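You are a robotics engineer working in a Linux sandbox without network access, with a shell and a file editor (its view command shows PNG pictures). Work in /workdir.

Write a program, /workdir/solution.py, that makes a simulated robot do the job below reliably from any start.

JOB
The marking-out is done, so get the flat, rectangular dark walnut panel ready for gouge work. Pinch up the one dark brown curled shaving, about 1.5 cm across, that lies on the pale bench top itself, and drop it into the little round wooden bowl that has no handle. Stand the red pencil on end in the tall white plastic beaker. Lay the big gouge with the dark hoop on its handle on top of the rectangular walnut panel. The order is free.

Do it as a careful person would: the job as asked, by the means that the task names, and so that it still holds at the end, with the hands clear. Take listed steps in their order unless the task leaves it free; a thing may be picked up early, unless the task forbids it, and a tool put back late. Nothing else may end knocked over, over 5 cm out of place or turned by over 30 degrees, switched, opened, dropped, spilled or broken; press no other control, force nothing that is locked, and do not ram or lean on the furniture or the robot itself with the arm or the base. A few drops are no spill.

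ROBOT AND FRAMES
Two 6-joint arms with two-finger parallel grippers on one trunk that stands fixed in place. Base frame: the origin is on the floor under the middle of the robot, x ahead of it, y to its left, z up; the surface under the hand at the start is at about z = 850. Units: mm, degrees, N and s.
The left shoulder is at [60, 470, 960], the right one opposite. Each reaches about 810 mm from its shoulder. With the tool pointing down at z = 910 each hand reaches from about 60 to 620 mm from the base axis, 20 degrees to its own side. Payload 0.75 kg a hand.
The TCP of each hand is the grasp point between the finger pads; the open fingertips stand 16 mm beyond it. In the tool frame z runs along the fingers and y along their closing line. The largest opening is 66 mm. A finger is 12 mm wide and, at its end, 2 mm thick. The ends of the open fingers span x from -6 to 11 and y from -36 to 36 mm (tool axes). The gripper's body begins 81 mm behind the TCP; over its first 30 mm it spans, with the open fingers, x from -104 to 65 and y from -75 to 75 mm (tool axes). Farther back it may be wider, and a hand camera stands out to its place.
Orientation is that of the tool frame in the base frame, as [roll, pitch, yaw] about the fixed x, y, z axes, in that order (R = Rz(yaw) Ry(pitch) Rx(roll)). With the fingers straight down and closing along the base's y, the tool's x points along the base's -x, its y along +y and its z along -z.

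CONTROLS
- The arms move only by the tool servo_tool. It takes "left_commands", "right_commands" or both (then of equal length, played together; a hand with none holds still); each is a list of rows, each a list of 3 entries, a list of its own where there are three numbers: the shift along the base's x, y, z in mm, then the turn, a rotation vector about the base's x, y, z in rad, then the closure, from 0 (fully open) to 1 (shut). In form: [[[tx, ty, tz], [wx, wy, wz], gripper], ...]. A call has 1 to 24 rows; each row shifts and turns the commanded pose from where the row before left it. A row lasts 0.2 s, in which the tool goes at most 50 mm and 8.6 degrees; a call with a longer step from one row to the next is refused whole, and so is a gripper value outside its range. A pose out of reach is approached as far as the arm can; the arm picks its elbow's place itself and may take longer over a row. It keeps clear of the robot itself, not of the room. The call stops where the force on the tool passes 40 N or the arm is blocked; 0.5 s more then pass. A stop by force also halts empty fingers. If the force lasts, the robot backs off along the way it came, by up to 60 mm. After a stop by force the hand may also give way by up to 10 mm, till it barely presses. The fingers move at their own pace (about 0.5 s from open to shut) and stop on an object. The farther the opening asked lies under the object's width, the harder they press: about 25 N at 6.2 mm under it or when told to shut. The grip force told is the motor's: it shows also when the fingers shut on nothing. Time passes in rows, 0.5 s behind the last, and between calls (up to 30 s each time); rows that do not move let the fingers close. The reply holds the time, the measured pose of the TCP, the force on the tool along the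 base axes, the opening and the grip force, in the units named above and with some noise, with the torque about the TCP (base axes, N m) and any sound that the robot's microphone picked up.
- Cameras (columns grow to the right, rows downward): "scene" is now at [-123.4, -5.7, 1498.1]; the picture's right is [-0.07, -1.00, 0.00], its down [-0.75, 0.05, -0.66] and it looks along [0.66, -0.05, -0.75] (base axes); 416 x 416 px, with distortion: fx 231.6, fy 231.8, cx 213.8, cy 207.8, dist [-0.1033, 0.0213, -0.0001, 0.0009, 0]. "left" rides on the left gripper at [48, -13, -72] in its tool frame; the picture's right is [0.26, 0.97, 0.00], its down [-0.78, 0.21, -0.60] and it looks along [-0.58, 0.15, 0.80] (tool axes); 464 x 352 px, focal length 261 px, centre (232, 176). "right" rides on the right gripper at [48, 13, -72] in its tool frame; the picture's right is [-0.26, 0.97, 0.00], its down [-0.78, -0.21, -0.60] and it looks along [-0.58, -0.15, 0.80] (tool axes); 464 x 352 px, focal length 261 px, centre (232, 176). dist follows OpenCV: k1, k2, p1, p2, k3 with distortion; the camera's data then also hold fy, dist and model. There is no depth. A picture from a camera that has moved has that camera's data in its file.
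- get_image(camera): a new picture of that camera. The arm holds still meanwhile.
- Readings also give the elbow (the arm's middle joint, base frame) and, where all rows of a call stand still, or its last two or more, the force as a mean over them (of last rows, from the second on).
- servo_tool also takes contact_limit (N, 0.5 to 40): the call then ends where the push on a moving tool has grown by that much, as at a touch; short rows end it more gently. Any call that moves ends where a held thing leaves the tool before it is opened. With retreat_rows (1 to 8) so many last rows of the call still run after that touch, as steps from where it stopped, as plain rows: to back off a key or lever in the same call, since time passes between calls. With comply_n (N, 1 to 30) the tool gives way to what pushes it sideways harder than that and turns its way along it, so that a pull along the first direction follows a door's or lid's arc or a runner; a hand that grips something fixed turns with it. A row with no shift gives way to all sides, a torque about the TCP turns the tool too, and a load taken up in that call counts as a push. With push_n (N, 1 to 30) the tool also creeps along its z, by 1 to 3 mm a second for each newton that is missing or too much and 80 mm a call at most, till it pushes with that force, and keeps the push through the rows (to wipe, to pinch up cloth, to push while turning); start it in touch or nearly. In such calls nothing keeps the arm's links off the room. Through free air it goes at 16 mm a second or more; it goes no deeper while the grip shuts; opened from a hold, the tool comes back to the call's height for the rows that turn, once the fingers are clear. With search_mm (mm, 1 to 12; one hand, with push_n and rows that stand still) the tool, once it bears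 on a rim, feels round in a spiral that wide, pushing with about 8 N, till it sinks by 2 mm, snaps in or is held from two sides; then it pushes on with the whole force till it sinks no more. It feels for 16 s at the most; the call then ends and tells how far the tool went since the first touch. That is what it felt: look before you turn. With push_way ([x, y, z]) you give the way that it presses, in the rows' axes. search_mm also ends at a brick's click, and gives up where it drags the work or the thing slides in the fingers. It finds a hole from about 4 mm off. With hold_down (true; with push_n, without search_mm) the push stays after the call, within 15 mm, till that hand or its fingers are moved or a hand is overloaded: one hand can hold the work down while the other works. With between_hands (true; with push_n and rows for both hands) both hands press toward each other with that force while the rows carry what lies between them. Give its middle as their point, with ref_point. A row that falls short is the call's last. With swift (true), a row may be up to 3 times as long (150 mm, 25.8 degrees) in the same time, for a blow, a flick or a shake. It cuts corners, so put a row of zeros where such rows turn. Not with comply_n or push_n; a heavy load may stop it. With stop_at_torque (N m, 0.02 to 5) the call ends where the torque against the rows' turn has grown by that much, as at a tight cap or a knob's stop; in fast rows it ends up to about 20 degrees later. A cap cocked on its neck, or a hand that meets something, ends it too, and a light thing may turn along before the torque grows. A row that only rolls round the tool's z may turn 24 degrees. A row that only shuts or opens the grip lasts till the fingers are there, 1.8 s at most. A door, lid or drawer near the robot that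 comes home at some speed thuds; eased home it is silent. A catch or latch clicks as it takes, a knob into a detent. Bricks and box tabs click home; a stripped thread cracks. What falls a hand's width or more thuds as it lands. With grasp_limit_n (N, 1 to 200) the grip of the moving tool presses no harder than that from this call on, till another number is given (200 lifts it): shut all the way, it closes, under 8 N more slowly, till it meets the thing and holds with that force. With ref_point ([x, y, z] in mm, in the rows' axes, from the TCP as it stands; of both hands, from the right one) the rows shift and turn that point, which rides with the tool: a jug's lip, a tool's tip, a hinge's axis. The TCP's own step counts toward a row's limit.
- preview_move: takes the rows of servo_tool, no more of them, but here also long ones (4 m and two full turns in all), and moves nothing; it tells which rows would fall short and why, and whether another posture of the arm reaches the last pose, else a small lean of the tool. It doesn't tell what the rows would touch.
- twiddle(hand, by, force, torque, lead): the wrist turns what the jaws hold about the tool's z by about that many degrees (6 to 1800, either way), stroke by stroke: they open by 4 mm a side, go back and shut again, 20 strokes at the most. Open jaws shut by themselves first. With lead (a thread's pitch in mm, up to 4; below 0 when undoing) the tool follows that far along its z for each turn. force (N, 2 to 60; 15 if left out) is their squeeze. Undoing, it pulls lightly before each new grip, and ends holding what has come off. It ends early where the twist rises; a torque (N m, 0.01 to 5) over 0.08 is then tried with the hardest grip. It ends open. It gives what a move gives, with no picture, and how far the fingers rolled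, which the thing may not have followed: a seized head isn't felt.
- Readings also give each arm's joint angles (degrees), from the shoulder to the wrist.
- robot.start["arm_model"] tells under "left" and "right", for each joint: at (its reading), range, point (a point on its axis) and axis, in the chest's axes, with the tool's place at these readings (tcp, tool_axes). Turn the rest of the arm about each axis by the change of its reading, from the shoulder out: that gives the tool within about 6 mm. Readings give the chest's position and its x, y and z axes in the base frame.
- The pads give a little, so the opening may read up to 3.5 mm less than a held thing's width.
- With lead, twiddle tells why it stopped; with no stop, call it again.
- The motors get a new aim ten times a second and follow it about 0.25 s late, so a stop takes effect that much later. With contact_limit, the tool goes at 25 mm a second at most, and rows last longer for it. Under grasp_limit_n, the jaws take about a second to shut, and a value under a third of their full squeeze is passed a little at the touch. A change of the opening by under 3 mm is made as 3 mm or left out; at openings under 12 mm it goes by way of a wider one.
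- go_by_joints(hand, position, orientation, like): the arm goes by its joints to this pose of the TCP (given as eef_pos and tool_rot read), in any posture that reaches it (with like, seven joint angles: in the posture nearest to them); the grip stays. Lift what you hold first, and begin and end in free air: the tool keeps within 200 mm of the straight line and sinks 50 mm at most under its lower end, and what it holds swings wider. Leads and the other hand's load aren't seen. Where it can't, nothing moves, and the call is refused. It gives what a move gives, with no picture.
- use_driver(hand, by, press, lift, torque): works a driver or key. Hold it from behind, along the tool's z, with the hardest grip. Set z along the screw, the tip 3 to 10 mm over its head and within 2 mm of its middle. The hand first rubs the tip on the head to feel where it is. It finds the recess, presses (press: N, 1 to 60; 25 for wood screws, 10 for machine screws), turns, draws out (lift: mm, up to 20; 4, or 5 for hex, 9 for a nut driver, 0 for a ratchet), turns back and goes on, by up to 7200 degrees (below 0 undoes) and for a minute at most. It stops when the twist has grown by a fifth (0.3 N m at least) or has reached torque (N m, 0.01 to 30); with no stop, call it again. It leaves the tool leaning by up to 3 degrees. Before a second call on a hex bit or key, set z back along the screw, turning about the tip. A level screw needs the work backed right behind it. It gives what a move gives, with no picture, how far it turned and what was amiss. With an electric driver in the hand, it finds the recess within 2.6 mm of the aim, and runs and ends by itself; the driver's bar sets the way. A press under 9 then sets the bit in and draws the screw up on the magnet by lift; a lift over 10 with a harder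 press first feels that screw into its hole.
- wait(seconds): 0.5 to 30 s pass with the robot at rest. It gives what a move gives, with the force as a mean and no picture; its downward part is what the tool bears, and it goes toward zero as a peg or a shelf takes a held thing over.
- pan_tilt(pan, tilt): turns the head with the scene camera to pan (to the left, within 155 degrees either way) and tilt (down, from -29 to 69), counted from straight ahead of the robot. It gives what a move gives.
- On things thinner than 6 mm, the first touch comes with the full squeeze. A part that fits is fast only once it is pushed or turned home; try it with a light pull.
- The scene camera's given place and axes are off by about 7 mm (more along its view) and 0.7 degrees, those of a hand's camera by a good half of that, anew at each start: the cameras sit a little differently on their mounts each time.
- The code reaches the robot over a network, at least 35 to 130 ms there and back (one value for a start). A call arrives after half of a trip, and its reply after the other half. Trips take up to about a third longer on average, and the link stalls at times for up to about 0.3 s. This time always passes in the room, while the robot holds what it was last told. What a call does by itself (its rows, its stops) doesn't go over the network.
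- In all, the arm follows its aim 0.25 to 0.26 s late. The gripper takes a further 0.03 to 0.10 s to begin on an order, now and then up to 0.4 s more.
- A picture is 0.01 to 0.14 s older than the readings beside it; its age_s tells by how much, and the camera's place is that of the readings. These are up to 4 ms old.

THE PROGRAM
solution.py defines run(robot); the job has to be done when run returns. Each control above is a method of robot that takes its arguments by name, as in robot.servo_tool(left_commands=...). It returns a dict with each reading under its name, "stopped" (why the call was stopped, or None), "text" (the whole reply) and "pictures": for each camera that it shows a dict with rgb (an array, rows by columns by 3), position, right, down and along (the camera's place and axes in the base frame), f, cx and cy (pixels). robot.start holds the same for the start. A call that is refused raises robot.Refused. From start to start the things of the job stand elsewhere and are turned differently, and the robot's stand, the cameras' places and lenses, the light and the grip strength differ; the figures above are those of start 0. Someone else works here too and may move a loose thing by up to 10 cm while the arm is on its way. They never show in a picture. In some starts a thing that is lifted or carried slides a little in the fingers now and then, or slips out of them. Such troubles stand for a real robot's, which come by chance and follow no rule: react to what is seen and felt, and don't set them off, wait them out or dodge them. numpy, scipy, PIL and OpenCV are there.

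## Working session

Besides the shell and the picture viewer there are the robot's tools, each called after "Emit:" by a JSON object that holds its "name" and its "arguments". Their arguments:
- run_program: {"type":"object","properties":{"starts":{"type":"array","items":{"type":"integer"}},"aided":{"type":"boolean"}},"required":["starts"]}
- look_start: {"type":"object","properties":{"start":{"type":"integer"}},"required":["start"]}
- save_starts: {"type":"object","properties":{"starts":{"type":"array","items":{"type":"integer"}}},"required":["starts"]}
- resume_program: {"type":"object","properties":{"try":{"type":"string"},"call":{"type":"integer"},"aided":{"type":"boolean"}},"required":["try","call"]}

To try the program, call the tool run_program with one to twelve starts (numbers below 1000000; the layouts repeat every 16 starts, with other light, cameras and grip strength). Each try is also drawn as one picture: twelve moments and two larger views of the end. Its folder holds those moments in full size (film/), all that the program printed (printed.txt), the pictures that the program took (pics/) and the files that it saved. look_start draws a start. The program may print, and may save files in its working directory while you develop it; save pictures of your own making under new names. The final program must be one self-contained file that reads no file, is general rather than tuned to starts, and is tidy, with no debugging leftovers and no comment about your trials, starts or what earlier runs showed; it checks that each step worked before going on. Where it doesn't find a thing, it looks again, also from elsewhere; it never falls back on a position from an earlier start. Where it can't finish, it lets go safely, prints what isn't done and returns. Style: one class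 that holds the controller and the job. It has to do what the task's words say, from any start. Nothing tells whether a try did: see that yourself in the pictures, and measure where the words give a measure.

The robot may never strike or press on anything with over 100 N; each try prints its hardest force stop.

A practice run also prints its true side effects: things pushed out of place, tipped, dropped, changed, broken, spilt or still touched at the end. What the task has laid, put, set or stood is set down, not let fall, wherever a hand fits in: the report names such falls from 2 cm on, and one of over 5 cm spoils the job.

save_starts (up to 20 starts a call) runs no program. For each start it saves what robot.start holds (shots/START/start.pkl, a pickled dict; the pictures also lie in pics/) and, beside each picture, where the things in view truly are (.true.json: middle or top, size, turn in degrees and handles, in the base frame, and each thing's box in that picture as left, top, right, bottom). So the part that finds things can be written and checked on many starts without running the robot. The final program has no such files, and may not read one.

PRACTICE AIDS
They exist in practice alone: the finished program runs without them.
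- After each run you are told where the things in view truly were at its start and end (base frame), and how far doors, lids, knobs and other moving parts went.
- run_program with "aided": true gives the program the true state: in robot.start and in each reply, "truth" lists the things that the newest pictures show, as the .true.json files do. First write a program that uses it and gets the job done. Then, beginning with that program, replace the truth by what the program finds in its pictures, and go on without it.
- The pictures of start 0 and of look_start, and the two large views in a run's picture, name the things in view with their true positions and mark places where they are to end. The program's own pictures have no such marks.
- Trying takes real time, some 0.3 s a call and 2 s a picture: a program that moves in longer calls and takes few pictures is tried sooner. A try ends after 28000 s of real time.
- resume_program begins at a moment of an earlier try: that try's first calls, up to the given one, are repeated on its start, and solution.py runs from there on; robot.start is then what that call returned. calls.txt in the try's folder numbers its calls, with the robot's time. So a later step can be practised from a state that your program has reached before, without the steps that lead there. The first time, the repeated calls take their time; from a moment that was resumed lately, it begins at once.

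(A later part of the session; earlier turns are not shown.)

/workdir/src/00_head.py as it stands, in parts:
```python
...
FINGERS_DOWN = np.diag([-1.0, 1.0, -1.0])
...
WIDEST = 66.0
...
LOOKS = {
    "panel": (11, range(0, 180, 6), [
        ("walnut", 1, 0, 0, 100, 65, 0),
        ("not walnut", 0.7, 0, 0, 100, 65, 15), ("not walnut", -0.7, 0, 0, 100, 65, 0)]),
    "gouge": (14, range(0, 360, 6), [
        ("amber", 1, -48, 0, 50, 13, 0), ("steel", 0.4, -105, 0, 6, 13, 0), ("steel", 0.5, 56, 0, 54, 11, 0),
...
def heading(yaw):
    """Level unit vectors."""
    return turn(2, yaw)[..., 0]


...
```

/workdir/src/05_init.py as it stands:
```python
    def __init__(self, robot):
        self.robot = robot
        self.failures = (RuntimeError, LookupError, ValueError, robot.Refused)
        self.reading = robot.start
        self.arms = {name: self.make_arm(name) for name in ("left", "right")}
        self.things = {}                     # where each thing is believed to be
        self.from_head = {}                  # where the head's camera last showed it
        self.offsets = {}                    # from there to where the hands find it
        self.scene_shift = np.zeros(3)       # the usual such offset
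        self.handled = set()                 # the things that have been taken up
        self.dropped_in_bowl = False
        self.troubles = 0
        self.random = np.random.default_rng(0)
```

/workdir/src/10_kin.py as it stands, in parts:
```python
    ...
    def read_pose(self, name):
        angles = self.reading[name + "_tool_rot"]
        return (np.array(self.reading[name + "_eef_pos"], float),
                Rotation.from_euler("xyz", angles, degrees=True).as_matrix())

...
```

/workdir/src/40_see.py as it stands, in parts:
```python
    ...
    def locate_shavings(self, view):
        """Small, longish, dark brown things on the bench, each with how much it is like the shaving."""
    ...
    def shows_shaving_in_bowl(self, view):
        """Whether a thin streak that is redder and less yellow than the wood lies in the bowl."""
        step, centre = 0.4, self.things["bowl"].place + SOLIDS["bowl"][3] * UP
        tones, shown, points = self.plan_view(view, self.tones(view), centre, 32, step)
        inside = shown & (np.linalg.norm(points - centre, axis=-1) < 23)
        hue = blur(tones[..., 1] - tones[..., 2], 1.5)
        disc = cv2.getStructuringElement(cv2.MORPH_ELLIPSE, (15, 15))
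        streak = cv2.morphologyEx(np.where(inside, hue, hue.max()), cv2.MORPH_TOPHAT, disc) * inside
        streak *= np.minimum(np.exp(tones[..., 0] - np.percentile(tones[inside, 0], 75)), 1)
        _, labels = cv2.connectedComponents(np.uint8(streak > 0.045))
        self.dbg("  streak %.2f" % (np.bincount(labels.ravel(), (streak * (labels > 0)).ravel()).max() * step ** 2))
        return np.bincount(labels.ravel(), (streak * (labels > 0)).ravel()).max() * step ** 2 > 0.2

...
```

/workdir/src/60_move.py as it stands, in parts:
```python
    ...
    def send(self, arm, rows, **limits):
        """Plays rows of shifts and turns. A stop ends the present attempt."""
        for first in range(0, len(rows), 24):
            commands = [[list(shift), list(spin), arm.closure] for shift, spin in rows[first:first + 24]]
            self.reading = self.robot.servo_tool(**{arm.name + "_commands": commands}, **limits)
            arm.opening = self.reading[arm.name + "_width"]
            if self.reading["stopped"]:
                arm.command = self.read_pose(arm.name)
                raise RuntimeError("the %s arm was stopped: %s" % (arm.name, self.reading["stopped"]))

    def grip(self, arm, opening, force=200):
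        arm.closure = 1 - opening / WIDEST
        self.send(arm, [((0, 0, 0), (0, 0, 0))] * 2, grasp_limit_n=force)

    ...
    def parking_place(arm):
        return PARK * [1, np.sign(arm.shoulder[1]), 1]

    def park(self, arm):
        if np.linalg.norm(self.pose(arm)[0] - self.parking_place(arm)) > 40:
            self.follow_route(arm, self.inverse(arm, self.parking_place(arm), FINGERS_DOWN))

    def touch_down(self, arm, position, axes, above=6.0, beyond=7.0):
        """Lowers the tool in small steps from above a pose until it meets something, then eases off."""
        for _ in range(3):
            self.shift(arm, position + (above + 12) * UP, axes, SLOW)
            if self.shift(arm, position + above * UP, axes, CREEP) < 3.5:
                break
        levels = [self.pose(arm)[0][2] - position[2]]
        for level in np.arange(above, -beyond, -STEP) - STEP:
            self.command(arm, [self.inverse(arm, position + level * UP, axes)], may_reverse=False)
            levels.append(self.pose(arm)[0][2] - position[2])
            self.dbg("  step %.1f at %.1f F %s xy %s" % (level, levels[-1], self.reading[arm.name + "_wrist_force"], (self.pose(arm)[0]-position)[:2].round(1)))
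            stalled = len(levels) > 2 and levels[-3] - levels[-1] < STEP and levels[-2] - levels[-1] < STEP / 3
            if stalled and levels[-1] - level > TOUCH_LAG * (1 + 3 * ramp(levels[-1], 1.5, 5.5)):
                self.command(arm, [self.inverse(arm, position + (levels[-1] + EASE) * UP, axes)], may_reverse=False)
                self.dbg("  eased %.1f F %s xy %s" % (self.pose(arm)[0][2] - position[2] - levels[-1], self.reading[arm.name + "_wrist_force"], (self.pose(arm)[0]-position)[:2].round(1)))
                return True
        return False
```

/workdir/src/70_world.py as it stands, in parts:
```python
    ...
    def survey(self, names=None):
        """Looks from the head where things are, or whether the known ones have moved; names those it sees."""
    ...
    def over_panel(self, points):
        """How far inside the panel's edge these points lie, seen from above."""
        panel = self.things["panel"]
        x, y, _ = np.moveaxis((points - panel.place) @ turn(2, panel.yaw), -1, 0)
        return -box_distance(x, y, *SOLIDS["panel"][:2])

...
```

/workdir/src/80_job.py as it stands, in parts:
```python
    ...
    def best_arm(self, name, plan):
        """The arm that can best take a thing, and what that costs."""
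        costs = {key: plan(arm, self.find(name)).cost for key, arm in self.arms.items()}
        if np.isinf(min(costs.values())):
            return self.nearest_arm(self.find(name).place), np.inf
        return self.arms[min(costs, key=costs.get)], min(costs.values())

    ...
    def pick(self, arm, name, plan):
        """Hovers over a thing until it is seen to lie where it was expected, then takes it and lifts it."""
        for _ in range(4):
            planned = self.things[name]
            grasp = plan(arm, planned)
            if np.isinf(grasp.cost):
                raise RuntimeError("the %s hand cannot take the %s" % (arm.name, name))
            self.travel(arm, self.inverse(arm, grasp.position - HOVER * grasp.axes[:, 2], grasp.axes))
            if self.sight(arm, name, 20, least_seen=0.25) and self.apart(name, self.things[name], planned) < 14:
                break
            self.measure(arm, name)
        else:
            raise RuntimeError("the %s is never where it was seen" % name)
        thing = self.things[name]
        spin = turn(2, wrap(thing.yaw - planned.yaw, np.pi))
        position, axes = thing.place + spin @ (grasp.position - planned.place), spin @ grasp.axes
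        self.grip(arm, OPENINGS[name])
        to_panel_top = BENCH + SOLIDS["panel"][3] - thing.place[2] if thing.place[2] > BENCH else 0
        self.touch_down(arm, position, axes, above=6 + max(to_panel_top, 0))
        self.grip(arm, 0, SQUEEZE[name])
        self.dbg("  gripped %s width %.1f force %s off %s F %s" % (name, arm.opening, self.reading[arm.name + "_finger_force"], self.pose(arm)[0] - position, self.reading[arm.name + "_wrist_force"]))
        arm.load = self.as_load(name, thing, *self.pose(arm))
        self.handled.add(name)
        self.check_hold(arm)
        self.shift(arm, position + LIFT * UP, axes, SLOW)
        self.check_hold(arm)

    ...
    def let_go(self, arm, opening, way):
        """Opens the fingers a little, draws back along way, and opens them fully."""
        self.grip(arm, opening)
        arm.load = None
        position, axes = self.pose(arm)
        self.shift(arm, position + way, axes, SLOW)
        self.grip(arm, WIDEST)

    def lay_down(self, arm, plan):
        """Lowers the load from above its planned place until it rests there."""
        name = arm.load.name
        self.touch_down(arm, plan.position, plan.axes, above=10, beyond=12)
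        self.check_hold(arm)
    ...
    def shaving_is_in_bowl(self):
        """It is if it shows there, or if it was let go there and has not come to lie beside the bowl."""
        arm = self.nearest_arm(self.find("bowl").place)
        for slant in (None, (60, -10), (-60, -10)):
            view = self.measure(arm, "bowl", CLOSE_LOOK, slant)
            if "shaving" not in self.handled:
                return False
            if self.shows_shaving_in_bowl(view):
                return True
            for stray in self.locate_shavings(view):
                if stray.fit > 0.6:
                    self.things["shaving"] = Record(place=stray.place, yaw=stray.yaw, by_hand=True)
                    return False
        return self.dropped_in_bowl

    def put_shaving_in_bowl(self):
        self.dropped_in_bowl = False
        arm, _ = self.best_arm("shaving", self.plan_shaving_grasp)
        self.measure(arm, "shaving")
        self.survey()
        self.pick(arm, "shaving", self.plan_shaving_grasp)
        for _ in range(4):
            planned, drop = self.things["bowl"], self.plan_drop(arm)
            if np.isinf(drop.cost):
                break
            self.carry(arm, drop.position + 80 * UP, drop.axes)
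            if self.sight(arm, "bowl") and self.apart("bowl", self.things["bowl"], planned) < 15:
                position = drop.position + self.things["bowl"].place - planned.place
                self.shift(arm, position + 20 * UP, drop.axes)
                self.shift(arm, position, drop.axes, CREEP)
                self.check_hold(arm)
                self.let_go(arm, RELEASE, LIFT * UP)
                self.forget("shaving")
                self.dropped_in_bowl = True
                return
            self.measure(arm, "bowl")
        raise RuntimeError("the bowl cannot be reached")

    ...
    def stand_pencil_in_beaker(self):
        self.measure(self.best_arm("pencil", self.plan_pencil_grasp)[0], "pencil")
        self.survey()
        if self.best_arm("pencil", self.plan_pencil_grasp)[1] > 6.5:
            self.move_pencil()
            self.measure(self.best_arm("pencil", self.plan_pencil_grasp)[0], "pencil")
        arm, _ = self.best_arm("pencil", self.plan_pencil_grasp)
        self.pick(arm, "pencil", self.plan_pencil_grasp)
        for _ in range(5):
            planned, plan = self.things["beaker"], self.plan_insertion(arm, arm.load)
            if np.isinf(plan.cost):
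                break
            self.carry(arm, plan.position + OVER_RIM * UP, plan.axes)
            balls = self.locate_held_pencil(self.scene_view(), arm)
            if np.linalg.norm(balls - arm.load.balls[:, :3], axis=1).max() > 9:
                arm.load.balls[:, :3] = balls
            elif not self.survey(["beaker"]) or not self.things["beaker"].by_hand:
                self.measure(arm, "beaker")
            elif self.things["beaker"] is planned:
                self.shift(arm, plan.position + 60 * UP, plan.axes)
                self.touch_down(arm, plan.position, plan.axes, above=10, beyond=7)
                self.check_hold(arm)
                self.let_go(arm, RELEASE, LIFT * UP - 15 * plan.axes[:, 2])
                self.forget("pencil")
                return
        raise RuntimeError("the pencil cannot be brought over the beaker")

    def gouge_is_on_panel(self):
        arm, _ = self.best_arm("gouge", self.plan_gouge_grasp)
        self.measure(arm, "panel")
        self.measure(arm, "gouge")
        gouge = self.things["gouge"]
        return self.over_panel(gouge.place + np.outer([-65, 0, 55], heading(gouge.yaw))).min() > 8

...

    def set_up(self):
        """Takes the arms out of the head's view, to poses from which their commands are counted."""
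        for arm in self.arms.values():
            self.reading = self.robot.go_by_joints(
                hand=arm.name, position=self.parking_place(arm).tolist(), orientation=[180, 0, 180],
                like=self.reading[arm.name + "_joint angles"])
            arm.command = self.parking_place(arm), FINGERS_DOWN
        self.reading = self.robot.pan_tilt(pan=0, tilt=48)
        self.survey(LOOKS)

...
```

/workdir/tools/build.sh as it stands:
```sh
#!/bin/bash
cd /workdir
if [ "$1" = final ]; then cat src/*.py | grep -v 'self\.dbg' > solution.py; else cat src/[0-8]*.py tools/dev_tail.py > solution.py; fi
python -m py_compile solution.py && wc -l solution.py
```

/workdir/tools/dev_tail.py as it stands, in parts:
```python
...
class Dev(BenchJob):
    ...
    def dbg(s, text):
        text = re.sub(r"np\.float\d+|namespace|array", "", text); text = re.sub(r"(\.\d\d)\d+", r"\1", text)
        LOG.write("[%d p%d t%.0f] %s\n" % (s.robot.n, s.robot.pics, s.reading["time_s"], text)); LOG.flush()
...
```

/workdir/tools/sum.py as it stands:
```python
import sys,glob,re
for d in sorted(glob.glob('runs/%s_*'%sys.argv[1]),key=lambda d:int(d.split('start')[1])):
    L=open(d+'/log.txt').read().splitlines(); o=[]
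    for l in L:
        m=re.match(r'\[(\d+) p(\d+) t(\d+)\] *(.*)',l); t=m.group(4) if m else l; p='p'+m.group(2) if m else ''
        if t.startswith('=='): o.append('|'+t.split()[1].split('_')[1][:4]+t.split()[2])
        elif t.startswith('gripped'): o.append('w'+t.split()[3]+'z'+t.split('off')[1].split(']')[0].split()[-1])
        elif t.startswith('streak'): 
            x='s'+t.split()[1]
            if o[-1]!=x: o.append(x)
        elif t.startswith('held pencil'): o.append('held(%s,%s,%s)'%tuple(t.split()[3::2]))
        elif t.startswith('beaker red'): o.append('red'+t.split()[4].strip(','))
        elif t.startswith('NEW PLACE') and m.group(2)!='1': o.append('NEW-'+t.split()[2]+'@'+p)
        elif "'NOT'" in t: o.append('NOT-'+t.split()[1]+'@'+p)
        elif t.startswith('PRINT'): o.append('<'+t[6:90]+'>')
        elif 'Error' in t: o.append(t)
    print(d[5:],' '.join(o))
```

```bash
cd /workdir; python tools/sum.py 017
```

```text
017_start10 |shav0 w3.4z-0.8 |shav1 s1.94 |penc0 red0 w6.8z2.3 held(1.00,0.5,-8) |penc1 red213 |goug0 w28.2z1.5 |goug1 <All done.> <calls 157 pics 33 time 304.9 cpu 37>
017_start13 |shav0 w3.2z-0.3 |shav1 s0.35 |penc0 red0 w6.5z1.8 held(1.00,0.5,0) |penc1 red229 |goug0 NEW-bowl@p28 w28.0z-1.1 |goug1 NEW-bowl@p33 <All done.> <calls 152 pics 33 time 284.4 cpu 35>
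017_start14 |shav0 w3.4z0.2 |shav1 s4.47 |penc0 red0 w6.7z-1.5 <A step failed: the right arm was stopped: stopped in row 9 (right hand): the held th> |penc1 red0 w6.7z-0.9 held(1.00,0.5,2) |penc2 red189 |goug0 w28.2z-2. <A step failed: the right arm was stopped: stopped in row 12 (right hand): the held t> |goug1 w28.5z-1.9 <A step failed: the right arm was stopped: stopped in row 11 (right hand): the held t> |goug2 w28.3z2.5 |goug3 |shav0 s4.01 |penc0 red188 |goug0 <All done.> <calls 273 pics 53 time 561.4 cpu 71>
017_start15 |shav0 w3.4z-0.4 |shav1 s3.49 |penc0 red0 w6.2z1.3 <A step failed: the pencil cannot be brought over the beaker> |penc1 red0 w6.0z0.4 w6.2z1.7 held(0.97,-7.0,4) held(1.00,0.5,4) |penc2 red209 |goug0 w28.1z0.5 |goug1 |shav0 s3.83 |penc0 red200 |goug0 <All done.> <calls 254 pics 47 time 516.1 cpu 57>
017_start20 |shav0 w3.1z0.5 <A step failed: the left arm was stopped: stopped in row 5 (left hand): the held thin> |shav1 s0.15 w3.5z-0.5 |shav2 s0.42 |penc0 red0 w6.2z1.6 <A step failed: the pencil is not in the fingers> <Backing off failed: the left arm was stopped: stopped in row 1 (right hand): the hel> |penc1 red0 w6.6z-1.5 held(1.00,0.5,4) |penc2 red181 |goug0 w28.1z0.7 |goug1 |shav0 s0.72 |penc0 red168 |goug0 <All done.> <calls 228 pics 45 time 454.3 cpu 55>
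017_start23 |shav0 w3.5z-0.4 |shav1 s3.57 |penc0 red0 w6.3z0.7 held(1.00,0.5,2) |penc1 red212 |goug0 w28.0z0.9 |goug1 <All done.> <calls 152 pics 32 time 299.5 cpu 34>
```

```bash
cd /workdir; f(){ grep -v 'shift miss\|  step \|eased\|STOP' $1 | cut -c1-140; }; f runs/017_start15/log.txt | sed -n '/stand_pencil_in_beaker 0/,/stand_pencil_in_beaker 1/p' | grep -v "head"; echo; f runs/017_start20/log.txt | sed -n '/gripped pencil/,/stand_pencil_in_beaker 1/p' | grep -v "head [pgb][aoe][nuwa]"| head -12;  f runs/017_start20/log.txt | sed -n '/in_bowl 1/,/gripped/p' | grep "truth\|streak"| head -8; echo; grep "bowl (" runs/017_start13/log.txt | cut -c1-120
```

```text
[46 p14 t82] == stand_pencil_in_beaker 0
[55 p18 t104]   cal right target [ 400. -376.  850.] ties 6 errors [-0.   0.2 -0.4  3.4  1.4  0.  -0.3 -0.2  3.2]
[57 p19 t108]   hand beaker (fit=(0.62), place=([ 427., -168.,  850.]), yaw=(0.0), seen=(1.0))
[57 p19 t108]       vs truth beaker [-7.  9.] -19.0 z [850.0, 1015.0]
[57 p19 t108]   beaker red [0, 0, 0, 0, 0]
[60 p20 t113]   hand pencil (fit=(0.90), place=([ 273., -221.,  850.]), yaw=(0.77), seen=(1.0))
[60 p20 t113]       vs truth pencil [-10.   2.] 1.2 z [849.0, 858.0]
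[66 p22 t135]   hand pencil (fit=(0.31), place=([ 271., -221.,  850.]), yaw=(0.81), seen=(0.36))
[66 p22 t135]       vs truth pencil [-12.   2.] 3.6 z [849.0, 858.0]
[76 p22 t148]   gripped pencil width 6.2 force 32.7 off [-1.5  0.4  1.3] F [0.5, 1.9, 0.9]
PRINT A step failed: the pencil cannot be brought over the beaker
[99 p23 t184] == stand_pencil_in_beaker 1
[237 p43 t461] == stand_pencil_in_beaker 0
[242 p44 t480]   hand beaker (fit=(0.65), place=([ 427., -168.,  850.]), yaw=(0.0), seen=(1.0))
[242 p44 t480]       vs truth beaker [-7.  9.] -19.0 z [850.0, 1015.0]
[242 p44 t480]   beaker red [290, 233, 200, 140, 83]
[242 p44 t480] == lay_gouge_on_panel 0
[247 p45 t499]   hand panel (fit=(0.41), place=([323.,  43., 850.]), yaw=(1.92), seen=(0.89))
[247 p45 t499]       vs truth panel [4. 4.] 0.4 z [850.0, 872.0]
[249 p46 t503]   hand gouge (fit=(0.68), place=([323.,  41., 872.]), yaw=(2.48), seen=(0.96))
[249 p46 t503]       vs truth gouge [10. -3.] 0.4 z [866.0, 905.0]
PRINT All done.
PRINT calls 254 pics 47 time 516.1 cpu 57

[100 p25 t195]   gripped pencil width 6.2 force 33.3 off [ 0.7 -0.2  1.6] F [-1.1, 1.1, 3.6]
PRINT A step failed: the pencil is not in the fingers
PRINT Backing off failed: the left arm was stopped: stopped in row 1 (right hand): the held thing left the tool; the commanded pose is now t
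[109 p26 t214] == stand_pencil_in_beaker 1
[130 p30 t250]   gripped pencil width 6.6 force 33.1 off [ 1.6 -0.3 -1.5] F [-0.8, -4.3, 2.3]
[137 p31 t270]   held pencil fit 1.00 swing 0.5 aside 4
[156 p32 t294] == stand_pencil_in_beaker 2
[159 p33 t300]   hand beaker (fit=(0.61), place=([ 482., -264.,  850.]), yaw=(0.0), seen=(1.0))
[159 p33 t300]       vs truth beaker [-13.   9.] 28.0 z [850.0, 1015.0]
[159 p33 t300]   beaker red [271, 217, 181, 123, 90]
[159 p33 t300] == lay_gouge_on_panel 0
[164 p34 t316]   hand panel (fit=(0.78), place=([367.5, 130. , 850. ]), yaw=(-0.01), seen=(0.87))
[43 p12 t82]       vs truth bowl [ 5. -8.] -45.0 z [850.0, 879.0]
[43 p12 t82]   streak 0.15
[45 p13 t85]       vs truth shaving [ 3.9 -5.2] 0.2 z [850.0, 855.0]
[50 p15 t100]       vs truth shaving [ 3.9 -5.6] -0.2 z [850.0, 855.0]

[4 p1 t4]   head bowl (fit=(0.71), place=([500., 419., 850.]), yaw=(0.0), seen=(1.0))
[14 p6 t27]   hand bowl (fit=(0.62), place=([505., 403., 850.]), yaw=(0.0), seen=(1.0))
[24 p11 t44]   head bowl (fit=(0.67), place=([500., 419., 850.]), yaw=(0.0), seen=(1.0))
[40 p13 t69]   hand bowl (fit=(0.57), place=([504., 402., 850.]), yaw=(0.0), seen=(0.90))
[47 p14 t81]   hand bowl (fit=(0.62), place=([504., 401., 850.]), yaw=(0.0), seen=(1.0))
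[61 p21 t109]   head bowl (fit=(0.72), place=([500., 419., 850.]), yaw=(0.0), seen=(1.0))
[111 p28 t214]   head bowl (fit=(0.53), place=([481., 412., 850.]), yaw=(0.0), seen=(0.98))
[152 p33 t284]   head bowl (fit=(0.70), place=([500., 419., 850.]), yaw=(0.0), seen=(1.0))
```

```bash
cd /workdir; python - <<'E'
p='src/60_move.py'; s=open(p).read()
s=s.replace('''            arm.opening = self.reading[arm.name + "_width"]
            if self.reading["stopped"]:
                arm.command = self.read_pose(arm.name)
                raise RuntimeError("the %s arm was stopped: %s" % (arm.name, self.reading["stopped"]))
''','''            stopped = self.reading["stopped"]
            for each in self.arms.values():
                each.opening = self.reading[each.name + "_width"]
                if stopped and (each is arm or each.name + " hand" in stopped):
                    each.command = self.read_pose(each.name)
            if stopped:
                raise RuntimeError(stopped)
''')
s=s.replace('''    def touch_down(''','''    def home(self, arm):
        """Sends an arm by its joints to its parking place, from which its commands are then counted."""
        self.reading = self.robot.go_by_joints(
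            hand=arm.name, position=self.parking_place(arm).tolist(), orientation=[180, 0, 180],
            like=self.reading[arm.name + "_joint angles"])
        arm.command = self.parking_place(arm), FINGERS_DOWN

    def touch_down(''')
open(p,'w').write(s)

p='src/40_see.py'; s=open(p).read()
s=s.replace("* step ** 2 > 0.2","* step ** 2 > 0.6")
open(p,'w').write(s)

p='src/80_job.py'; s=open(p).read()
a=s.index('    def set_up'); b=s.index('    def run')
s=s[:a]+'''    def set_up(self):
        """Takes the arms out of the head's view and has a first look at the bench."""
        for arm in self.arms.values():
            self.home(arm)
        self.reading = self.robot.pan_tilt(pan=0, tilt=48)
        self.survey(LOOKS)

'''+s[b:]
s=s.replace('''            if self.shows_shaving_in_bowl(view):
                return True
            for stray in self.locate_shavings(view):
                if stray.fit > 0.6:
                    self.things["shaving"] = Record(place=stray.place, yaw=stray.yaw, by_hand=True)
                    return False
''','''            self.dbg("  %s" % self.shows_shaving_in_bowl(view))
            if self.dropped_in_bowl and self.shows_shaving_in_bowl(view):
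                return True
            for stray in self.locate_shavings(view):
                if stray.fit > 0.6:
                    self.things["shaving"] = Record(place=stray.place, yaw=stray.yaw, by_hand=True)
                    return False
            if self.shows_shaving_in_bowl(view):
                return True
''')
s=s.replace('''            self.grip(arm, WIDEST)
            self.park(arm)
        self.survey()
''','''            self.grip(arm, WIDEST)
            self.park(arm)
        for arm in self.arms.values():
            self.home(arm)
        self.survey()
''')
s=s.replace('''self.plan_pencil_grasp)[1] > 6.5:''','''self.plan_pencil_grasp)[1] > 5.2:''')
open(p,'w').write(s)
E
sed -n '/def shaving_is_in_bowl/,/def put_shaving/p;/def move_pencil/,/def attempt/p' src/80_job.py
```

```text
    def shaving_is_in_bowl(self):
        """It is if it shows there, or if it was let go there and has not come to lie beside the bowl."""
        arm = self.nearest_arm(self.find("bowl").place)
        for slant in (None, (60, -10), (-60, -10)):
            view = self.measure(arm, "bowl", CLOSE_LOOK, slant)
            if "shaving" not in self.handled:
                return False
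            self.dbg("  %s" % self.shows_shaving_in_bowl(view))
            if self.dropped_in_bowl and self.shows_shaving_in_bowl(view):
                return True
            for stray in self.locate_shavings(view):
                if stray.fit > 0.6:
                    self.things["shaving"] = Record(place=stray.place, yaw=stray.yaw, by_hand=True)
                    return False
            if self.shows_shaving_in_bowl(view):
                return True
        return self.dropped_in_bowl

    def put_shaving_in_bowl(self):
    def move_pencil(self):
        """Turns and shifts the pencil on the bench, to where its end can be taken."""
        arm, _ = self.best_arm("pencil", self.plan_middle_grasp)
        self.park(arm)
        view = self.scene_view()
        self.measure(arm, "pencil")
        self.pick(arm, "pencil", self.plan_middle_grasp)
        plan = self.plan_better_place(arm, arm.load, view)
        if np.isinf(plan.cost):
            raise RuntimeError("there is no better place for the pencil")
        self.carry(arm, plan.position + LIFT * UP, plan.axes)
        self.lay_down(arm, plan)

    def stand_pencil_in_beaker(self):
        self.measure(self.best_arm("pencil", self.plan_pencil_grasp)[0], "pencil")
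        self.survey()
        if self.best_arm("pencil", self.plan_pencil_grasp)[1] > 5.2:
            self.move_pencil()
            self.measure(self.best_arm("pencil", self.plan_pencil_grasp)[0], "pencil")
        arm, _ = self.best_arm("pencil", self.plan_pencil_grasp)
        self.pick(arm, "pencil", self.plan_pencil_grasp)
        for _ in range(5):
            planned, plan = self.things["beaker"], self.plan_insertion(arm, arm.load)
            if np.isinf(plan.cost):
                break
            self.carry(arm, plan.position + OVER_RIM * UP, plan.axes)
            balls = self.locate_held_pencil(self.scene_view(), arm)
            if np.linalg.norm(balls - arm.load.balls[:, :3], axis=1).max() > 9:
                arm.load.balls[:, :3] = balls
            elif not self.survey(["beaker"]) or not self.things["beaker"].by_hand:
                self.measure(arm, "beaker")
            elif self.things["beaker"] is planned:
                self.shift(arm, plan.position + 60 * UP, plan.axes)
                self.touch_down(arm, plan.position, plan.axes, above=10, beyond=7)
                self.check_hold(arm)
                self.let_go(arm, RELEASE, LIFT * UP - 15 * plan.axes[:, 2])
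                self.forget("pencil")
                return
        raise RuntimeError("the pencil cannot be brought over the beaker")

    def gouge_is_on_panel(self):
        arm, _ = self.best_arm("gouge", self.plan_gouge_grasp)
        self.measure(arm, "panel")
        self.measure(arm, "gouge")
        gouge = self.things["gouge"]
        return self.over_panel(gouge.place + np.outer([-65, 0, 55], heading(gouge.yaw))).min() > 8

    def lay_gouge_on_panel(self):
        arm, _ = self.best_arm("gouge", self.plan_gouge_grasp)
        self.calibrate(arm)
        self.survey()
        self.pick(arm, "gouge", self.plan_gouge_grasp)
        for _ in range(4):
            planned, plan = self.things["panel"], self.plan_laying(arm, arm.load)
            if np.isinf(plan.cost):
                break
            self.carry(arm, plan.position + 35 * UP, plan.axes)
            self.survey(["panel"])
            if self.apart("panel", self.things["panel"], planned) < 15:
                return self.lay_down(arm, plan)
        raise RuntimeError("the gouge cannot be brought over the panel")

    def attempt(self, is_done, do):
```

```bash
cd /workdir; python - <<'E'
p='src/80_job.py'; s=open(p).read()
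s=s.replace('''            self.dbg("  %s" % self.shows_shaving_in_bowl(view))
            if self.dropped_in_bowl and self.shows_shaving_in_bowl(view):
                return True
''','''            if self.shows_shaving_in_bowl(view):
                return True
''').replace('''                    return False
            if self.shows_shaving_in_bowl(view):
                return True
        return self.dropped_in_bowl
''','''                    return False
        return "shaving" in self.placed
''')
s=s.replace('''        self.dropped_in_bowl = False
''','').replace('''                self.dropped_in_bowl = True
''','''                self.placed.add("shaving")
''')
s=s.replace('''        self.handled.add(name)
''','''        self.handled.add(name)
        self.placed.discard(name)
''')
s=s.replace('''    def gouge_is_on_panel(self):
''','''    def gouge_is_on_panel(self):
        """One that has fallen there counts only if it cannot be taken up and laid down properly."""
''')
s=s.replace('''        return self.over_panel(gouge.place + np.outer([-65, 0, 55], heading(gouge.yaw))).min() > 8
''','''        inside = self.over_panel(gouge.place + np.outer([-65, 0, 55], heading(gouge.yaw))).min() > 8
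        return inside and ("gouge" in self.placed or np.isinf(self.best_arm("gouge", self.plan_gouge_grasp)[1]))
''')
s=s.replace('''                return self.lay_down(arm, plan)
        raise RuntimeError("the gouge''','''                self.lay_down(arm, plan)
                self.placed.add("gouge")
                return
        raise RuntimeError("the gouge''')
open(p,'w').write(s)
p='src/05_init.py'; s=open(p).read()
s=s.replace('''        self.dropped_in_bowl = False
''','''        self.placed = set()                  # and those that have then been let go where they belong
''')
open(p,'w').write(s)
E
sed -i "s/elif t.startswith('PRINT'): o.append('<'+t\[6:90\]+'>')/elif t.startswith('PRINT'): o.append('<'+re.sub(r'A step failed: |stopped in row \\\\d+ |; the commanded.*|pics .*','',t[6:])[:70]+'>')/" tools/sum.py
tools/build.sh
```

```text
1381 solution.py
```

Emit:
{"name": "run_program", "arguments": {"starts": [96,97,98,99,100,101,102,103,104,105,106,107], "aided": true}}

```text
start 96: the program ran to its end; ended at 341 s after 189 calls; force stops 0; side effects: none; picture: runs/018_start96/film.png
truly, at the start (base frame, mm): small wooden bowl middle [542.0, 341.0, 864.0], turned -75.0 degrees; pencil middle [285.0, -53.0, 854.0], turned 75.0 degrees; white plastic beaker middle [315.0, -223.0, 933.0], turned -51.0 degrees; hooped carving gouge middle [522.0, 42.0, 863.0], turned -76.0 degrees; walnut panel middle [320.0, 197.0, 861.0], turned -144.0 degrees
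truly, at the end (base frame, mm): curled shaving middle [551.0, 346.0, 857.0], turned 159.0 degrees; small wooden bowl middle [542.0, 341.0, 864.0], turned -75.0 degrees; white plastic beaker middle [315.0, -223.0, 933.0], turned -51.0 degrees; hooped carving gouge middle [314.0, 202.0, 886.0], turned -143.0 degrees; walnut panel middle [320.0, 197.0, 861.0], turned -144.0 degrees; drill plug middle [650.0, 470.0, 905.0], turned 0.0 degrees
truly, parts that move: sliding clamp jaw slides from -88 (shut) to 85 (open) mm: -0.5 at the start, -0.5 to -0.5 on the way, -0.5 at the end; vice handle turns from 0 (shut) to 6300 (open) degrees: 3734 at the start, 3734 to 3734 on the way, 3734 at the end; vice jaw slides from 0 (shut) to 70 (open) mm: 41.5 at the start, 41.5 to 41.5 on the way, 41.5 at the end; clamp release lever turns from 0 (shut) to 18 (open) degrees: -0 at the start, -0 to -0 on the way, -0 at the end; clamp trigger turns from 0 (shut) to 18 (open) degrees: -0 at the start, -0 to -0 on the way, -0 at the end
All done.
calls 189 pics 35 time 340.7 cpu 43

start 97: the program ran to its end; ended at 862 s after 418 calls; force stops 0; side effects: walnut curl on the floor; picture: runs/018_start97/film.png
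truly, at the start (base frame, mm): curled shaving middle [349.0, 277.0, 853.0], turned -27.0 degrees; small wooden bowl middle [537.0, 245.0, 864.0], turned 83.0 degrees; pencil middle [274.0, -10.0, 854.0], turned 67.0 degrees; white plastic beaker middle [413.0, -287.0, 933.0], turned 175.0 degrees; hooped carving gouge middle [545.0, -45.0, 863.0], turned 88.0 degrees; walnut panel middle [421.0, -11.0, 861.0], turned -100.0 degrees; drill plug middle [650.0, 370.0, 905.0], turned 0.0 degrees
truly, at the end (base frame, mm): small wooden bowl middle [537.0, 245.0, 864.0], turned 83.0 degrees; white plastic beaker middle [413.0, -287.0, 933.0], turned 175.0 degrees; hooped carving gouge middle [422.0, -2.0, 886.0], turned 79.0 degrees; walnut panel middle [421.0, -11.0, 861.0], turned -100.0 degrees
truly, parts that move: clamp release lever turns from 0 (shut) to 18 (open) degrees: -0 at the start, -0 to -0 on the way, -0 at the end; sliding clamp jaw slides from -88 (shut) to 85 (open) mm: -0.5 at the start, -0.5 to -0.5 on the way, -0.5 at the end; vice handle turns from 0 (shut) to 6300 (open) degrees: 3734 at the start, 3734 to 3734 on the way, 3734 at the end; vice jaw slides from 0 (shut) to 70 (open) mm: 41.5 at the start, 41.5 to 41.5 on the way, 41.5 at the end; clamp trigger turns from 0 (shut) to 18 (open) degrees: -0 at the start, -0 to -0 on the way, -0 at the end
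A step failed: stopped in row 4 (left hand): the held thing left the tool; the commanded pose is now the measured one
A step failed: the shaving is not in the fingers
A step failed: the shaving is not to be found
A step failed: the shaving is not to be found
Not done: the shaving is not in the bowl
calls 418 pics 114 time 861.7 cpu 165

start 98: the program ran to its end; ended at 606 s after 303 calls; force stops 0; side effects: none; picture: runs/018_start98/film.png
truly, at the start (base frame, mm): small wooden bowl middle [609.0, 265.0, 864.0], turned 9.0 degrees; pencil middle [326.0, -116.0, 854.0], turned -78.0 degrees; white plastic beaker middle [402.0, -283.0, 933.0], turned -17.0 degrees; hooped carving gouge middle [544.0, 15.0, 863.0], turned -89.0 degrees; walnut panel middle [410.0, 87.0, 861.0], turned 96.0 degrees
truly, at the end (base frame, mm): small wooden bowl middle [609.0, 265.0, 864.0], turned 9.0 degrees; pencil middle [390.0, -286.0, 936.0], turned -139.0 degrees; white plastic beaker middle [402.0, -283.0, 933.0], turned -18.0 degrees; hooped carving gouge middle [412.0, 88.0, 885.0], turned -86.0 degrees; walnut panel middle [410.0, 87.0, 861.0], turned 96.0 degrees
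truly, parts that move: clamp release lever turns from 0 (shut) to 18 (open) degrees: -0 at the start, -0 to -0 on the way, -0 at the end; sliding clamp jaw slides from -88 (shut) to 85 (open) mm: -0.5 at the start, -0.5 to -0.5 on the way, -0.5 at the end; vice handle turns from 0 (shut) to 6300 (open) degrees: 3734 at the start, 3734 to 3734 on the way, 3734 at the end; vice jaw slides from 0 (shut) to 70 (open) mm: 41.5 at the start, 41.5 to 41.5 on the way, 41.5 at the end; clamp trigger turns from 0 (shut) to 18 (open) degrees: -0 at the start, -0 to -0 on the way, -0 at the end
A step failed: the right hand cannot take the pencil
A step failed: stopped in row 7 (right hand): the held thing left the tool; the commanded pose is now the measured one
A step failed: stopped in row 14 (left hand): the held thing left the tool; the commanded pose is now the measured one
All done.
calls 303 pics 60 time 605.9 cpu 84

start 99: the program ran to its end; ended at 324 s after 156 calls; force stops 0; side effects: none; picture: runs/018_start99/film.png
truly, at the start (base frame, mm): small wooden bowl middle [507.0, 252.0, 864.0], turned -49.0 degrees; pencil middle [400.0, -76.0, 854.0], turned -154.0 degrees; white plastic beaker middle [404.0, -238.0, 933.0], turned 95.0 degrees; hooped carving gouge middle [570.0, -2.0, 863.0], turned 88.0 degrees; walnut panel middle [321.0, 138.0, 861.0], turned -114.0 degrees; drill plug middle [650.0, 420.0, 905.0], turned 0.0 degrees
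truly, at the end (base frame, mm): small wooden bowl middle [507.0, 252.0, 864.0], turned -49.0 degrees; white plastic beaker middle [404.0, -238.0, 933.0], turned 95.0 degrees; hooped carving gouge middle [320.0, 141.0, 886.0], turned 56.0 degrees; walnut panel middle [321.0, 138.0, 861.0], turned -114.0 degrees
truly, parts that move: sliding clamp jaw slides from -88 (shut) to 85 (open) mm: -0.5 at the start, -0.5 to -0.5 on the way, -0.5 at the end; vice handle turns from 0 (shut) to 6300 (open) degrees: 3734 at the start, 3734 to 3734 on the way, 3734 at the end; vice jaw slides from 0 (shut) to 70 (open) mm: 41.5 at the start, 41.5 to 41.5 on the way, 41.5 at the end; clamp release lever turns from 0 (shut) to 18 (open) degrees: -0 at the start, -0 to -0 on the way, -0 at the end; clamp trigger turns from 0 (shut) to 18 (open) degrees: -0 at the start, -0 to -0 on the way, -0 at the end
All done.
calls 156 pics 31 time 323.7 cpu 35

start 100: the program ran to its end; ended at 458 s after 230 calls; force stops 0; side effects: none; picture: runs/018_start100/film.png
truly, at the start (base frame, mm): small wooden bowl middle [548.0, 317.0, 864.0], turned 45.0 degrees; pencil middle [347.0, -69.0, 854.0], turned 3.0 degrees; white plastic beaker middle [495.0, -273.0, 933.0], turned 151.0 degrees; hooped carving gouge middle [553.0, 107.0, 863.0], turned 86.0 degrees; walnut panel middle [367.0, 134.0, 861.0], turned -1.0 degrees
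truly, at the end (base frame, mm): small wooden bowl middle [548.0, 317.0, 864.0], turned 45.0 degrees; white plastic beaker middle [495.0, -273.0, 933.0], turned 151.0 degrees; hooped carving gouge middle [385.0, 133.0, 886.0], turned 1.0 degrees; walnut panel middle [365.0, 137.0, 861.0], turned -1.0 degrees
truly, parts that move: sliding clamp jaw slides from -88 (shut) to 85 (open) mm: -0.5 at the start, -0.5 to -0.5 on the way, -0.5 at the end; clamp release lever turns from 0 (shut) to 18 (open) degrees: -0 at the start, -0 to -0 on the way, -0 at the end; vice handle turns from 0 (shut) to 6300 (open) degrees: 3734 at the start, 3734 to 3734 on the way, 3734 at the end; clamp trigger turns from 0 (shut) to 18 (open) degrees: -0 at the start, -0 to -0 on the way, -0 at the end; vice jaw slides from 0 (shut) to 70 (open) mm: 41.5 at the start, 41.5 to 41.5 on the way, 41.5 at the end
A step failed: stopped in row 9 (left hand): the held thing left the tool; the commanded pose is now the measured one
A step failed: stopped in row 13 (left hand): the held thing left the tool; the commanded pose is now the measured one
All done.
calls 230 pics 45 time 457.9 cpu 62

start 101: the program ran to its end; ended at 325 s after 160 calls; force stops 0; side effects: none; picture: runs/018_start101/film.png
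truly, at the start (base frame, mm): small wooden bowl middle [527.0, 409.0, 864.0], turned 173.0 degrees; pencil middle [359.0, -67.0, 854.0], turned -157.0 degrees; white plastic beaker middle [382.0, -195.0, 933.0], turned 25.0 degrees; hooped carving gouge middle [548.0, 48.0, 863.0], turned -90.0 degrees; walnut panel middle [332.0, 128.0, 861.0], turned 155.0 degrees
truly, at the end (base frame, mm): small wooden bowl middle [527.0, 409.0, 864.0], turned 173.0 degrees; white plastic beaker middle [382.0, -195.0, 933.0], turned 25.0 degrees; hooped carving gouge middle [339.0, 127.0, 886.0], turned -27.0 degrees; walnut panel middle [332.0, 128.0, 861.0], turned 155.0 degrees; drill plug middle [650.0, 470.0, 905.0], turned 0.0 degrees
truly, parts that move: sliding clamp jaw slides from -88 (shut) to 85 (open) mm: -0.5 at the start, -0.5 to -0.5 on the way, -0.5 at the end; vice handle turns from 0 (shut) to 6300 (open) degrees: 3734 at the start, 3734 to 3734 on the way, 3734 at the end; vice jaw slides from 0 (shut) to 70 (open) mm: 41.5 at the start, 41.5 to 41.5 on the way, 41.5 at the end; clamp release lever turns from 0 (shut) to 18 (open) degrees: -0 at the start, -0 to -0 on the way, -0 at the end; clamp trigger turns from 0 (shut) to 18 (open) degrees: -0 at the start, -0 to -0 on the way, -0 at the end
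All done.
calls 160 pics 33 time 324.9 cpu 38

start 102: the program ran to its end; ended at 297 s after 157 calls; force stops 0; side effects: none; picture: runs/018_start102/film.png
truly, at the start (base frame, mm): small wooden bowl middle [548.0, 301.0, 864.0], turned -74.0 degrees; pencil middle [264.0, -25.0, 854.0], turned 84.0 degrees; white plastic beaker middle [439.0, -146.0, 933.0], turned 153.0 degrees; hooped carving gouge middle [569.0, 65.0, 863.0], turned 98.0 degrees; walnut panel middle [422.0, 97.0, 861.0], turned 66.0 degrees
truly, at the end (base frame, mm): small wooden bowl middle [548.0, 301.0, 864.0], turned -75.0 degrees; white plastic beaker middle [439.0, -146.0, 933.0], turned 153.0 degrees; hooped carving gouge middle [420.0, 97.0, 885.0], turned 66.0 degrees; walnut panel middle [422.0, 97.0, 861.0], turned 66.0 degrees
truly, parts that move: sliding clamp jaw slides from -88 (shut) to 85 (open) mm: -0.5 at the start, -0.5 to -0.5 on the way, -0.5 at the end; vice handle turns from 0 (shut) to 6300 (open) degrees: 3734 at the start, 3734 to 3734 on the way, 3734 at the end; vice jaw slides from 0 (shut) to 70 (open) mm: 41.5 at the start, 41.5 to 41.5 on the way, 41.5 at the end; clamp release lever turns from 0 (shut) to 18 (open) degrees: -0 at the start, -0 to -0 on the way, -0 at the end; clamp trigger turns from 0 (shut) to 18 (open) degrees: -0 at the start, -0 to -0 on the way, -0 at the end
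All done.
calls 157 pics 31 time 297.1 cpu 35

start 103: the program ran to its end; ended at 309 s after 157 calls; force stops 0; side effects: none; picture: runs/018_start103/film.png
truly, at the start (base frame, mm): small wooden bowl middle [588.0, 324.0, 864.0], turned -31.0 degrees; pencil middle [331.0, 138.0, 854.0], turned -98.0 degrees; white plastic beaker middle [394.0, -136.0, 933.0], turned 20.0 degrees; hooped carving gouge middle [589.0, 133.0, 863.0], turned 75.0 degrees; walnut panel middle [431.0, 105.0, 861.0], turned 88.0 degrees
truly, at the end (base frame, mm): small wooden bowl middle [588.0, 324.0, 864.0], turned -31.0 degrees; white plastic beaker middle [394.0, -136.0, 933.0], turned 20.0 degrees; hooped carving gouge middle [432.0, 101.0, 886.0], turned 78.0 degrees; walnut panel middle [431.0, 105.0, 861.0], turned 88.0 degrees
truly, parts that move: vice handle turns from 0 (shut) to 6300 (open) degrees: 3734 at the start, 3734 to 3734 on the way, 3734 at the end; vice jaw slides from 0 (shut) to 70 (open) mm: 41.5 at the start, 41.5 to 41.5 on the way, 41.5 at the end; clamp release lever turns from 0 (shut) to 18 (open) degrees: -0 at the start, -0 to -0 on the way, -0 at the end; sliding clamp jaw slides from -88 (shut) to 85 (open) mm: -0.5 at the start, -0.5 to -0.5 on the way, -0.5 at the end; clamp trigger turns from 0 (shut) to 18 (open) degrees: -0 at the start, -0 to -0 on the way, -0 at the end
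All done.
calls 157 pics 32 time 308.5 cpu 35

start 104: the program ran to its end; ended at 306 s after 158 calls; force stops 0; side effects: none; picture: runs/018_start104/film.png
truly, at the start (base frame, mm): small wooden bowl middle [520.0, 382.0, 864.0], turned -62.0 degrees; pencil middle [321.0, -97.0, 854.0], turned 171.0 degrees; white plastic beaker middle [431.0, -215.0, 933.0], turned -71.0 degrees; hooped carving gouge middle [557.0, 76.0, 863.0], turned 109.0 degrees; walnut panel middle [401.0, 101.0, 861.0], turned -93.0 degrees
truly, at the end (base frame, mm): small wooden bowl middle [520.0, 382.0, 864.0], turned -62.0 degrees; white plastic beaker middle [431.0, -215.0, 933.0], turned -71.0 degrees; hooped carving gouge middle [404.0, 100.0, 886.0], turned 79.0 degrees; walnut panel middle [399.0, 101.0, 861.0], turned -93.0 degrees; drill plug middle [650.0, 470.0, 905.0], turned 0.0 degrees
truly, parts that move: sliding clamp jaw slides from -88 (shut) to 85 (open) mm: -0.5 at the start, -0.5 to -0.5 on the way, -0.5 at the end; vice handle turns from 0 (shut) to 6300 (open) degrees: 3734 at the start, 3734 to 3734 on the way, 3734 at the end; vice jaw slides from 0 (shut) to 70 (open) mm: 41.5 at the start, 41.5 to 41.5 on the way, 41.5 at the end; clamp release lever turns from 0 (shut) to 18 (open) degrees: -0 at the start, -0 to -0 on the way, -0 at the end; clamp trigger turns from 0 (shut) to 18 (open) degrees: -0 at the start, -0 to -0 on the way, -0 at the end
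All done.
calls 158 pics 36 time 305.7 cpu 44

start 105: the program ran to its end; ended at 354 s after 191 calls; force stops 0; side effects: none; picture: runs/018_start105/film.png
truly, at the start (base frame, mm): small wooden bowl middle [512.0, 346.0, 864.0], turned 52.0 degrees; pencil middle [278.0, -82.0, 854.0], turned -113.0 degrees; white plastic beaker middle [434.0, -345.0, 933.0], turned -113.0 degrees; hooped carving gouge middle [532.0, -95.0, 863.0], turned -89.0 degrees; walnut panel middle [420.0, 2.0, 861.0], turned 91.0 degrees; one-hand bar clamp middle [631.0, -315.0, 789.0], turned 10.0 degrees
truly, at the end (base frame, mm): small wooden bowl middle [512.0, 346.0, 864.0], turned 52.0 degrees; white plastic beaker middle [434.0, -345.0, 933.0], turned -113.0 degrees; hooped carving gouge middle [422.0, 4.0, 886.0], turned -91.0 degrees; walnut panel middle [420.0, 2.0, 861.0], turned 91.0 degrees
truly, parts that move: vice handle turns from 0 (shut) to 6300 (open) degrees: 3734 at the start, 3734 to 3734 on the way, 3734 at the end; sliding clamp jaw slides from -88 (shut) to 85 (open) mm: -0.5 at the start, -0.5 to -0.5 on the way, -0.5 at the end; vice jaw slides from 0 (shut) to 70 (open) mm: 41.5 at the start, 41.5 to 41.5 on the way, 41.5 at the end; clamp release lever turns from 0 (shut) to 18 (open) degrees: -0 at the start, -0 to -0 on the way, -0 at the end; clamp trigger turns from 0 (shut) to 18 (open) degrees: -0 at the start, -0 to -0 on the way, -0 at the end
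All done.
calls 191 pics 37 time 354.1 cpu 42

start 106: the program ran to its end; ended at 315 s after 163 calls; force stops 0; side effects: none; picture: runs/018_start106/film.png
truly, at the start (base frame, mm): small wooden bowl middle [467.0, 310.0, 864.0], turned 92.0 degrees; pencil middle [428.0, -53.0, 854.0], turned 26.0 degrees; white plastic beaker middle [392.0, -292.0, 933.0], turned -88.0 degrees; hooped carving gouge middle [543.0, -66.0, 863.0], turned 89.0 degrees; walnut panel middle [337.0, 112.0, 861.0], turned -85.0 degrees; drill plug middle [650.0, 370.0, 905.0], turned 0.0 degrees; one-hand bar clamp middle [631.0, -315.0, 789.0], turned 10.0 degrees
truly, at the end (base frame, mm): small wooden bowl middle [467.0, 310.0, 864.0], turned 92.0 degrees; white plastic beaker middle [392.0, -292.0, 933.0], turned -88.0 degrees; hooped carving gouge middle [340.0, 127.0, 886.0], turned 94.0 degrees; walnut panel middle [337.0, 112.0, 861.0], turned -85.0 degrees
truly, parts that move: sliding clamp jaw slides from -88 (shut) to 85 (open) mm: -0.5 at the start, -0.5 to -0.5 on the way, -0.5 at the end; vice handle turns from 0 (shut) to 6300 (open) degrees: 3734 at the start, 3734 to 3734 on the way, 3734 at the end; vice jaw slides from 0 (shut) to 70 (open) mm: 41.5 at the start, 41.5 to 41.5 on the way, 41.5 at the end; clamp release lever turns from 0 (shut) to 18 (open) degrees: -0 at the start, -0 to -0 on the way, -0 at the end; clamp trigger turns from 0 (shut) to 18 (open) degrees: -0 at the start, -0 to -0 on the way, -0 at the end
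All done.
calls 163 pics 33 time 314.4 cpu 37

start 107: the program ran to its end; ended at 487 s after 243 calls; force stops 0; side effects: none; picture: runs/018_start107/film.png
truly, at the start (base frame, mm): small wooden bowl middle [563.0, 345.0, 864.0], turned 2.0 degrees; pencil middle [329.0, 7.0, 854.0], turned 101.0 degrees; white plastic beaker middle [347.0, -194.0, 933.0], turned 149.0 degrees; hooped carving gouge middle [605.0, 112.0, 863.0], turned 104.0 degrees; walnut panel middle [448.0, 85.0, 861.0], turned -82.0 degrees
truly, at the end (base frame, mm): small wooden bowl middle [563.0, 345.0, 864.0], turned 2.0 degrees; white plastic beaker middle [347.0, -194.0, 933.0], turned 149.0 degrees; hooped carving gouge middle [448.0, 93.0, 886.0], turned 89.0 degrees; walnut panel middle [448.0, 85.0, 861.0], turned -82.0 degrees
truly, parts that move: vice handle turns from 0 (shut) to 6300 (open) degrees: 3734 at the start, 3734 to 3734 on the way, 3734 at the end; vice jaw slides from 0 (shut) to 70 (open) mm: 41.5 at the start, 41.5 to 41.5 on the way, 41.5 at the end; sliding clamp jaw slides from -88 (shut) to 85 (open) mm: -0.5 at the start, -0.5 to -0.5 on the way, -0.5 at the end; clamp release lever turns from 0 (shut) to 18 (open) degrees: -0 at the start, -0 to -0 on the way, -0 at the end; clamp trigger turns from 0 (shut) to 18 (open) degrees: -0 at the start, -0 to -0 on the way, -0 at the end
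A step failed: the shaving is not in the fingers
All done.
calls 243 pics 44 time 487.2 cpu 53
```

```bash
cd /workdir; python tools/sum.py 018
```

```text
018_start96 |shav0 w3.5z0.1 |shav1 s0.66 |penc0 red0 w6.0z0.5 w6.7z2.3 held(1.00,0.5,4) |penc1 red193 |goug0 w27.6z8.5 |goug1 <All done.> <calls 189 >
018_start97 |shav0 w3.1z0.7 <(left hand): the held thing left the tool> |shav1 s0.00 s0.18 w0.0z-0.5 <the shaving is not in the fingers> |shav2 s0.00 s0.06 <the shaving is not to be found> |penc0 red0 w5.6z0.2 w6.6z1.8 held(1.00,0.5,12) |penc1 red217 |goug0 w28.0z-1. |goug1 |shav0 s0.00 s0.03 s0.11 <the shaving is not to be found> |penc0 red193 |goug0 <Not done: the shaving is not in the bowl> <calls 418 >
018_start98 |shav0 w3.4z-0.6 |shav1 s3.50 |penc0 red0 NOT-pencil@p23 <the right hand cannot take the pencil> |penc1 red0 w6.1z-0.8 w6.3z3. <(right hand): the held thing left the tool> |penc2 red0 w6.3z3.2 held(0.91,-26.5,12) held(1.00,0.5,12) |penc3 red213 |goug0 w27.2z-0.3 <(left hand): the held thing left the tool> NEW-gouge@p48 |goug1 NEW-bowl@p51 w26.2z-1.1 |goug2 |shav0 s3.82 |penc0 red205 |goug0 <All done.> <calls 303 >
018_start99 |shav0 w3.5z-0.8 |shav1 s0.70 |penc0 red0 w6.2z3. held(1.00,0.5,-2) |penc1 red229 |goug0 w28.1z1.9 |goug1 NEW-gouge@p31 <All done.> <calls 156 >
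018_start100 |shav0 w3.0z-0.2 |shav1 s3.62 |penc0 red0 w6.7z0.6 held(1.00,0.5,-2) |penc1 red194 |goug0 w28.1z0.6 <(left hand): the held thing left the tool> |goug1 w28.1z1. <(left hand): the held thing left the tool> NEW-gouge@p33 |goug2 NEW-bowl@p36 w27.8z-0.2 |goug3 |shav0 s3.92 |penc0 red193 |goug0 <All done.> <calls 230 >
018_start101 |shav0 w3.4z0.2 |shav1 s3.48 |penc0 red0 NEW-pencil@p21 w6.5z2.6 held(1.00,0.5,0) |penc1 red228 |goug0 w28.1z0.3 |goug1 <All done.> <calls 160 >
018_start102 |shav0 w3.4z-0.5 |shav1 s1.59 |penc0 red0 w6.6z2.1 held(1.00,0.5,14) |penc1 red216 |goug0 w28.1z1.1 |goug1 <All done.> <calls 157 >
018_start103 |shav0 w3.5z-1.3 |shav1 s2.88 |penc0 red0 w6.3z0.8 held(1.00,0.5,-8) |penc1 red228 |goug0 w28.0z-0.2 |goug1 <All done.> <calls 157 >
018_start104 |shav0 w3.2z0.1 |shav1 s2.92 |penc0 red0 w6.6z2.3 held(1.00,0.5,20) |penc1 red242 |goug0 w28.2z1.7 |goug1 <All done.> <calls 158 >
018_start105 |shav0 w3.5z-1. |shav1 s3.15 |penc0 red0 w6.1z1.1 w6.1z2.7 held(1.00,0.5,-2) |penc1 red239 |goug0 w27.8z0.4 |goug1 <All done.> <calls 191 >
018_start106 |shav0 w3.4z-0.4 |shav1 s4.54 |penc0 red0 w6.6z2.8 held(1.00,0.5,-4) |penc1 red196 |goug0 w28.1z2.1 |goug1 <All done.> <calls 163 >
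018_start107 |shav0 w0.0z0.9 <the shaving is not in the fingers> |shav1 s0.00 w3.2z-0.4 |shav2 s3.48 |penc0 red0 w5.9z-0.8 w6.7z-2.1 held(0.99,0.5,8) |penc1 red172 |goug0 w27.9z1.1 |goug1 |shav0 s3.38 |penc0 red164 |goug0 <All done.> <calls 243 >
```

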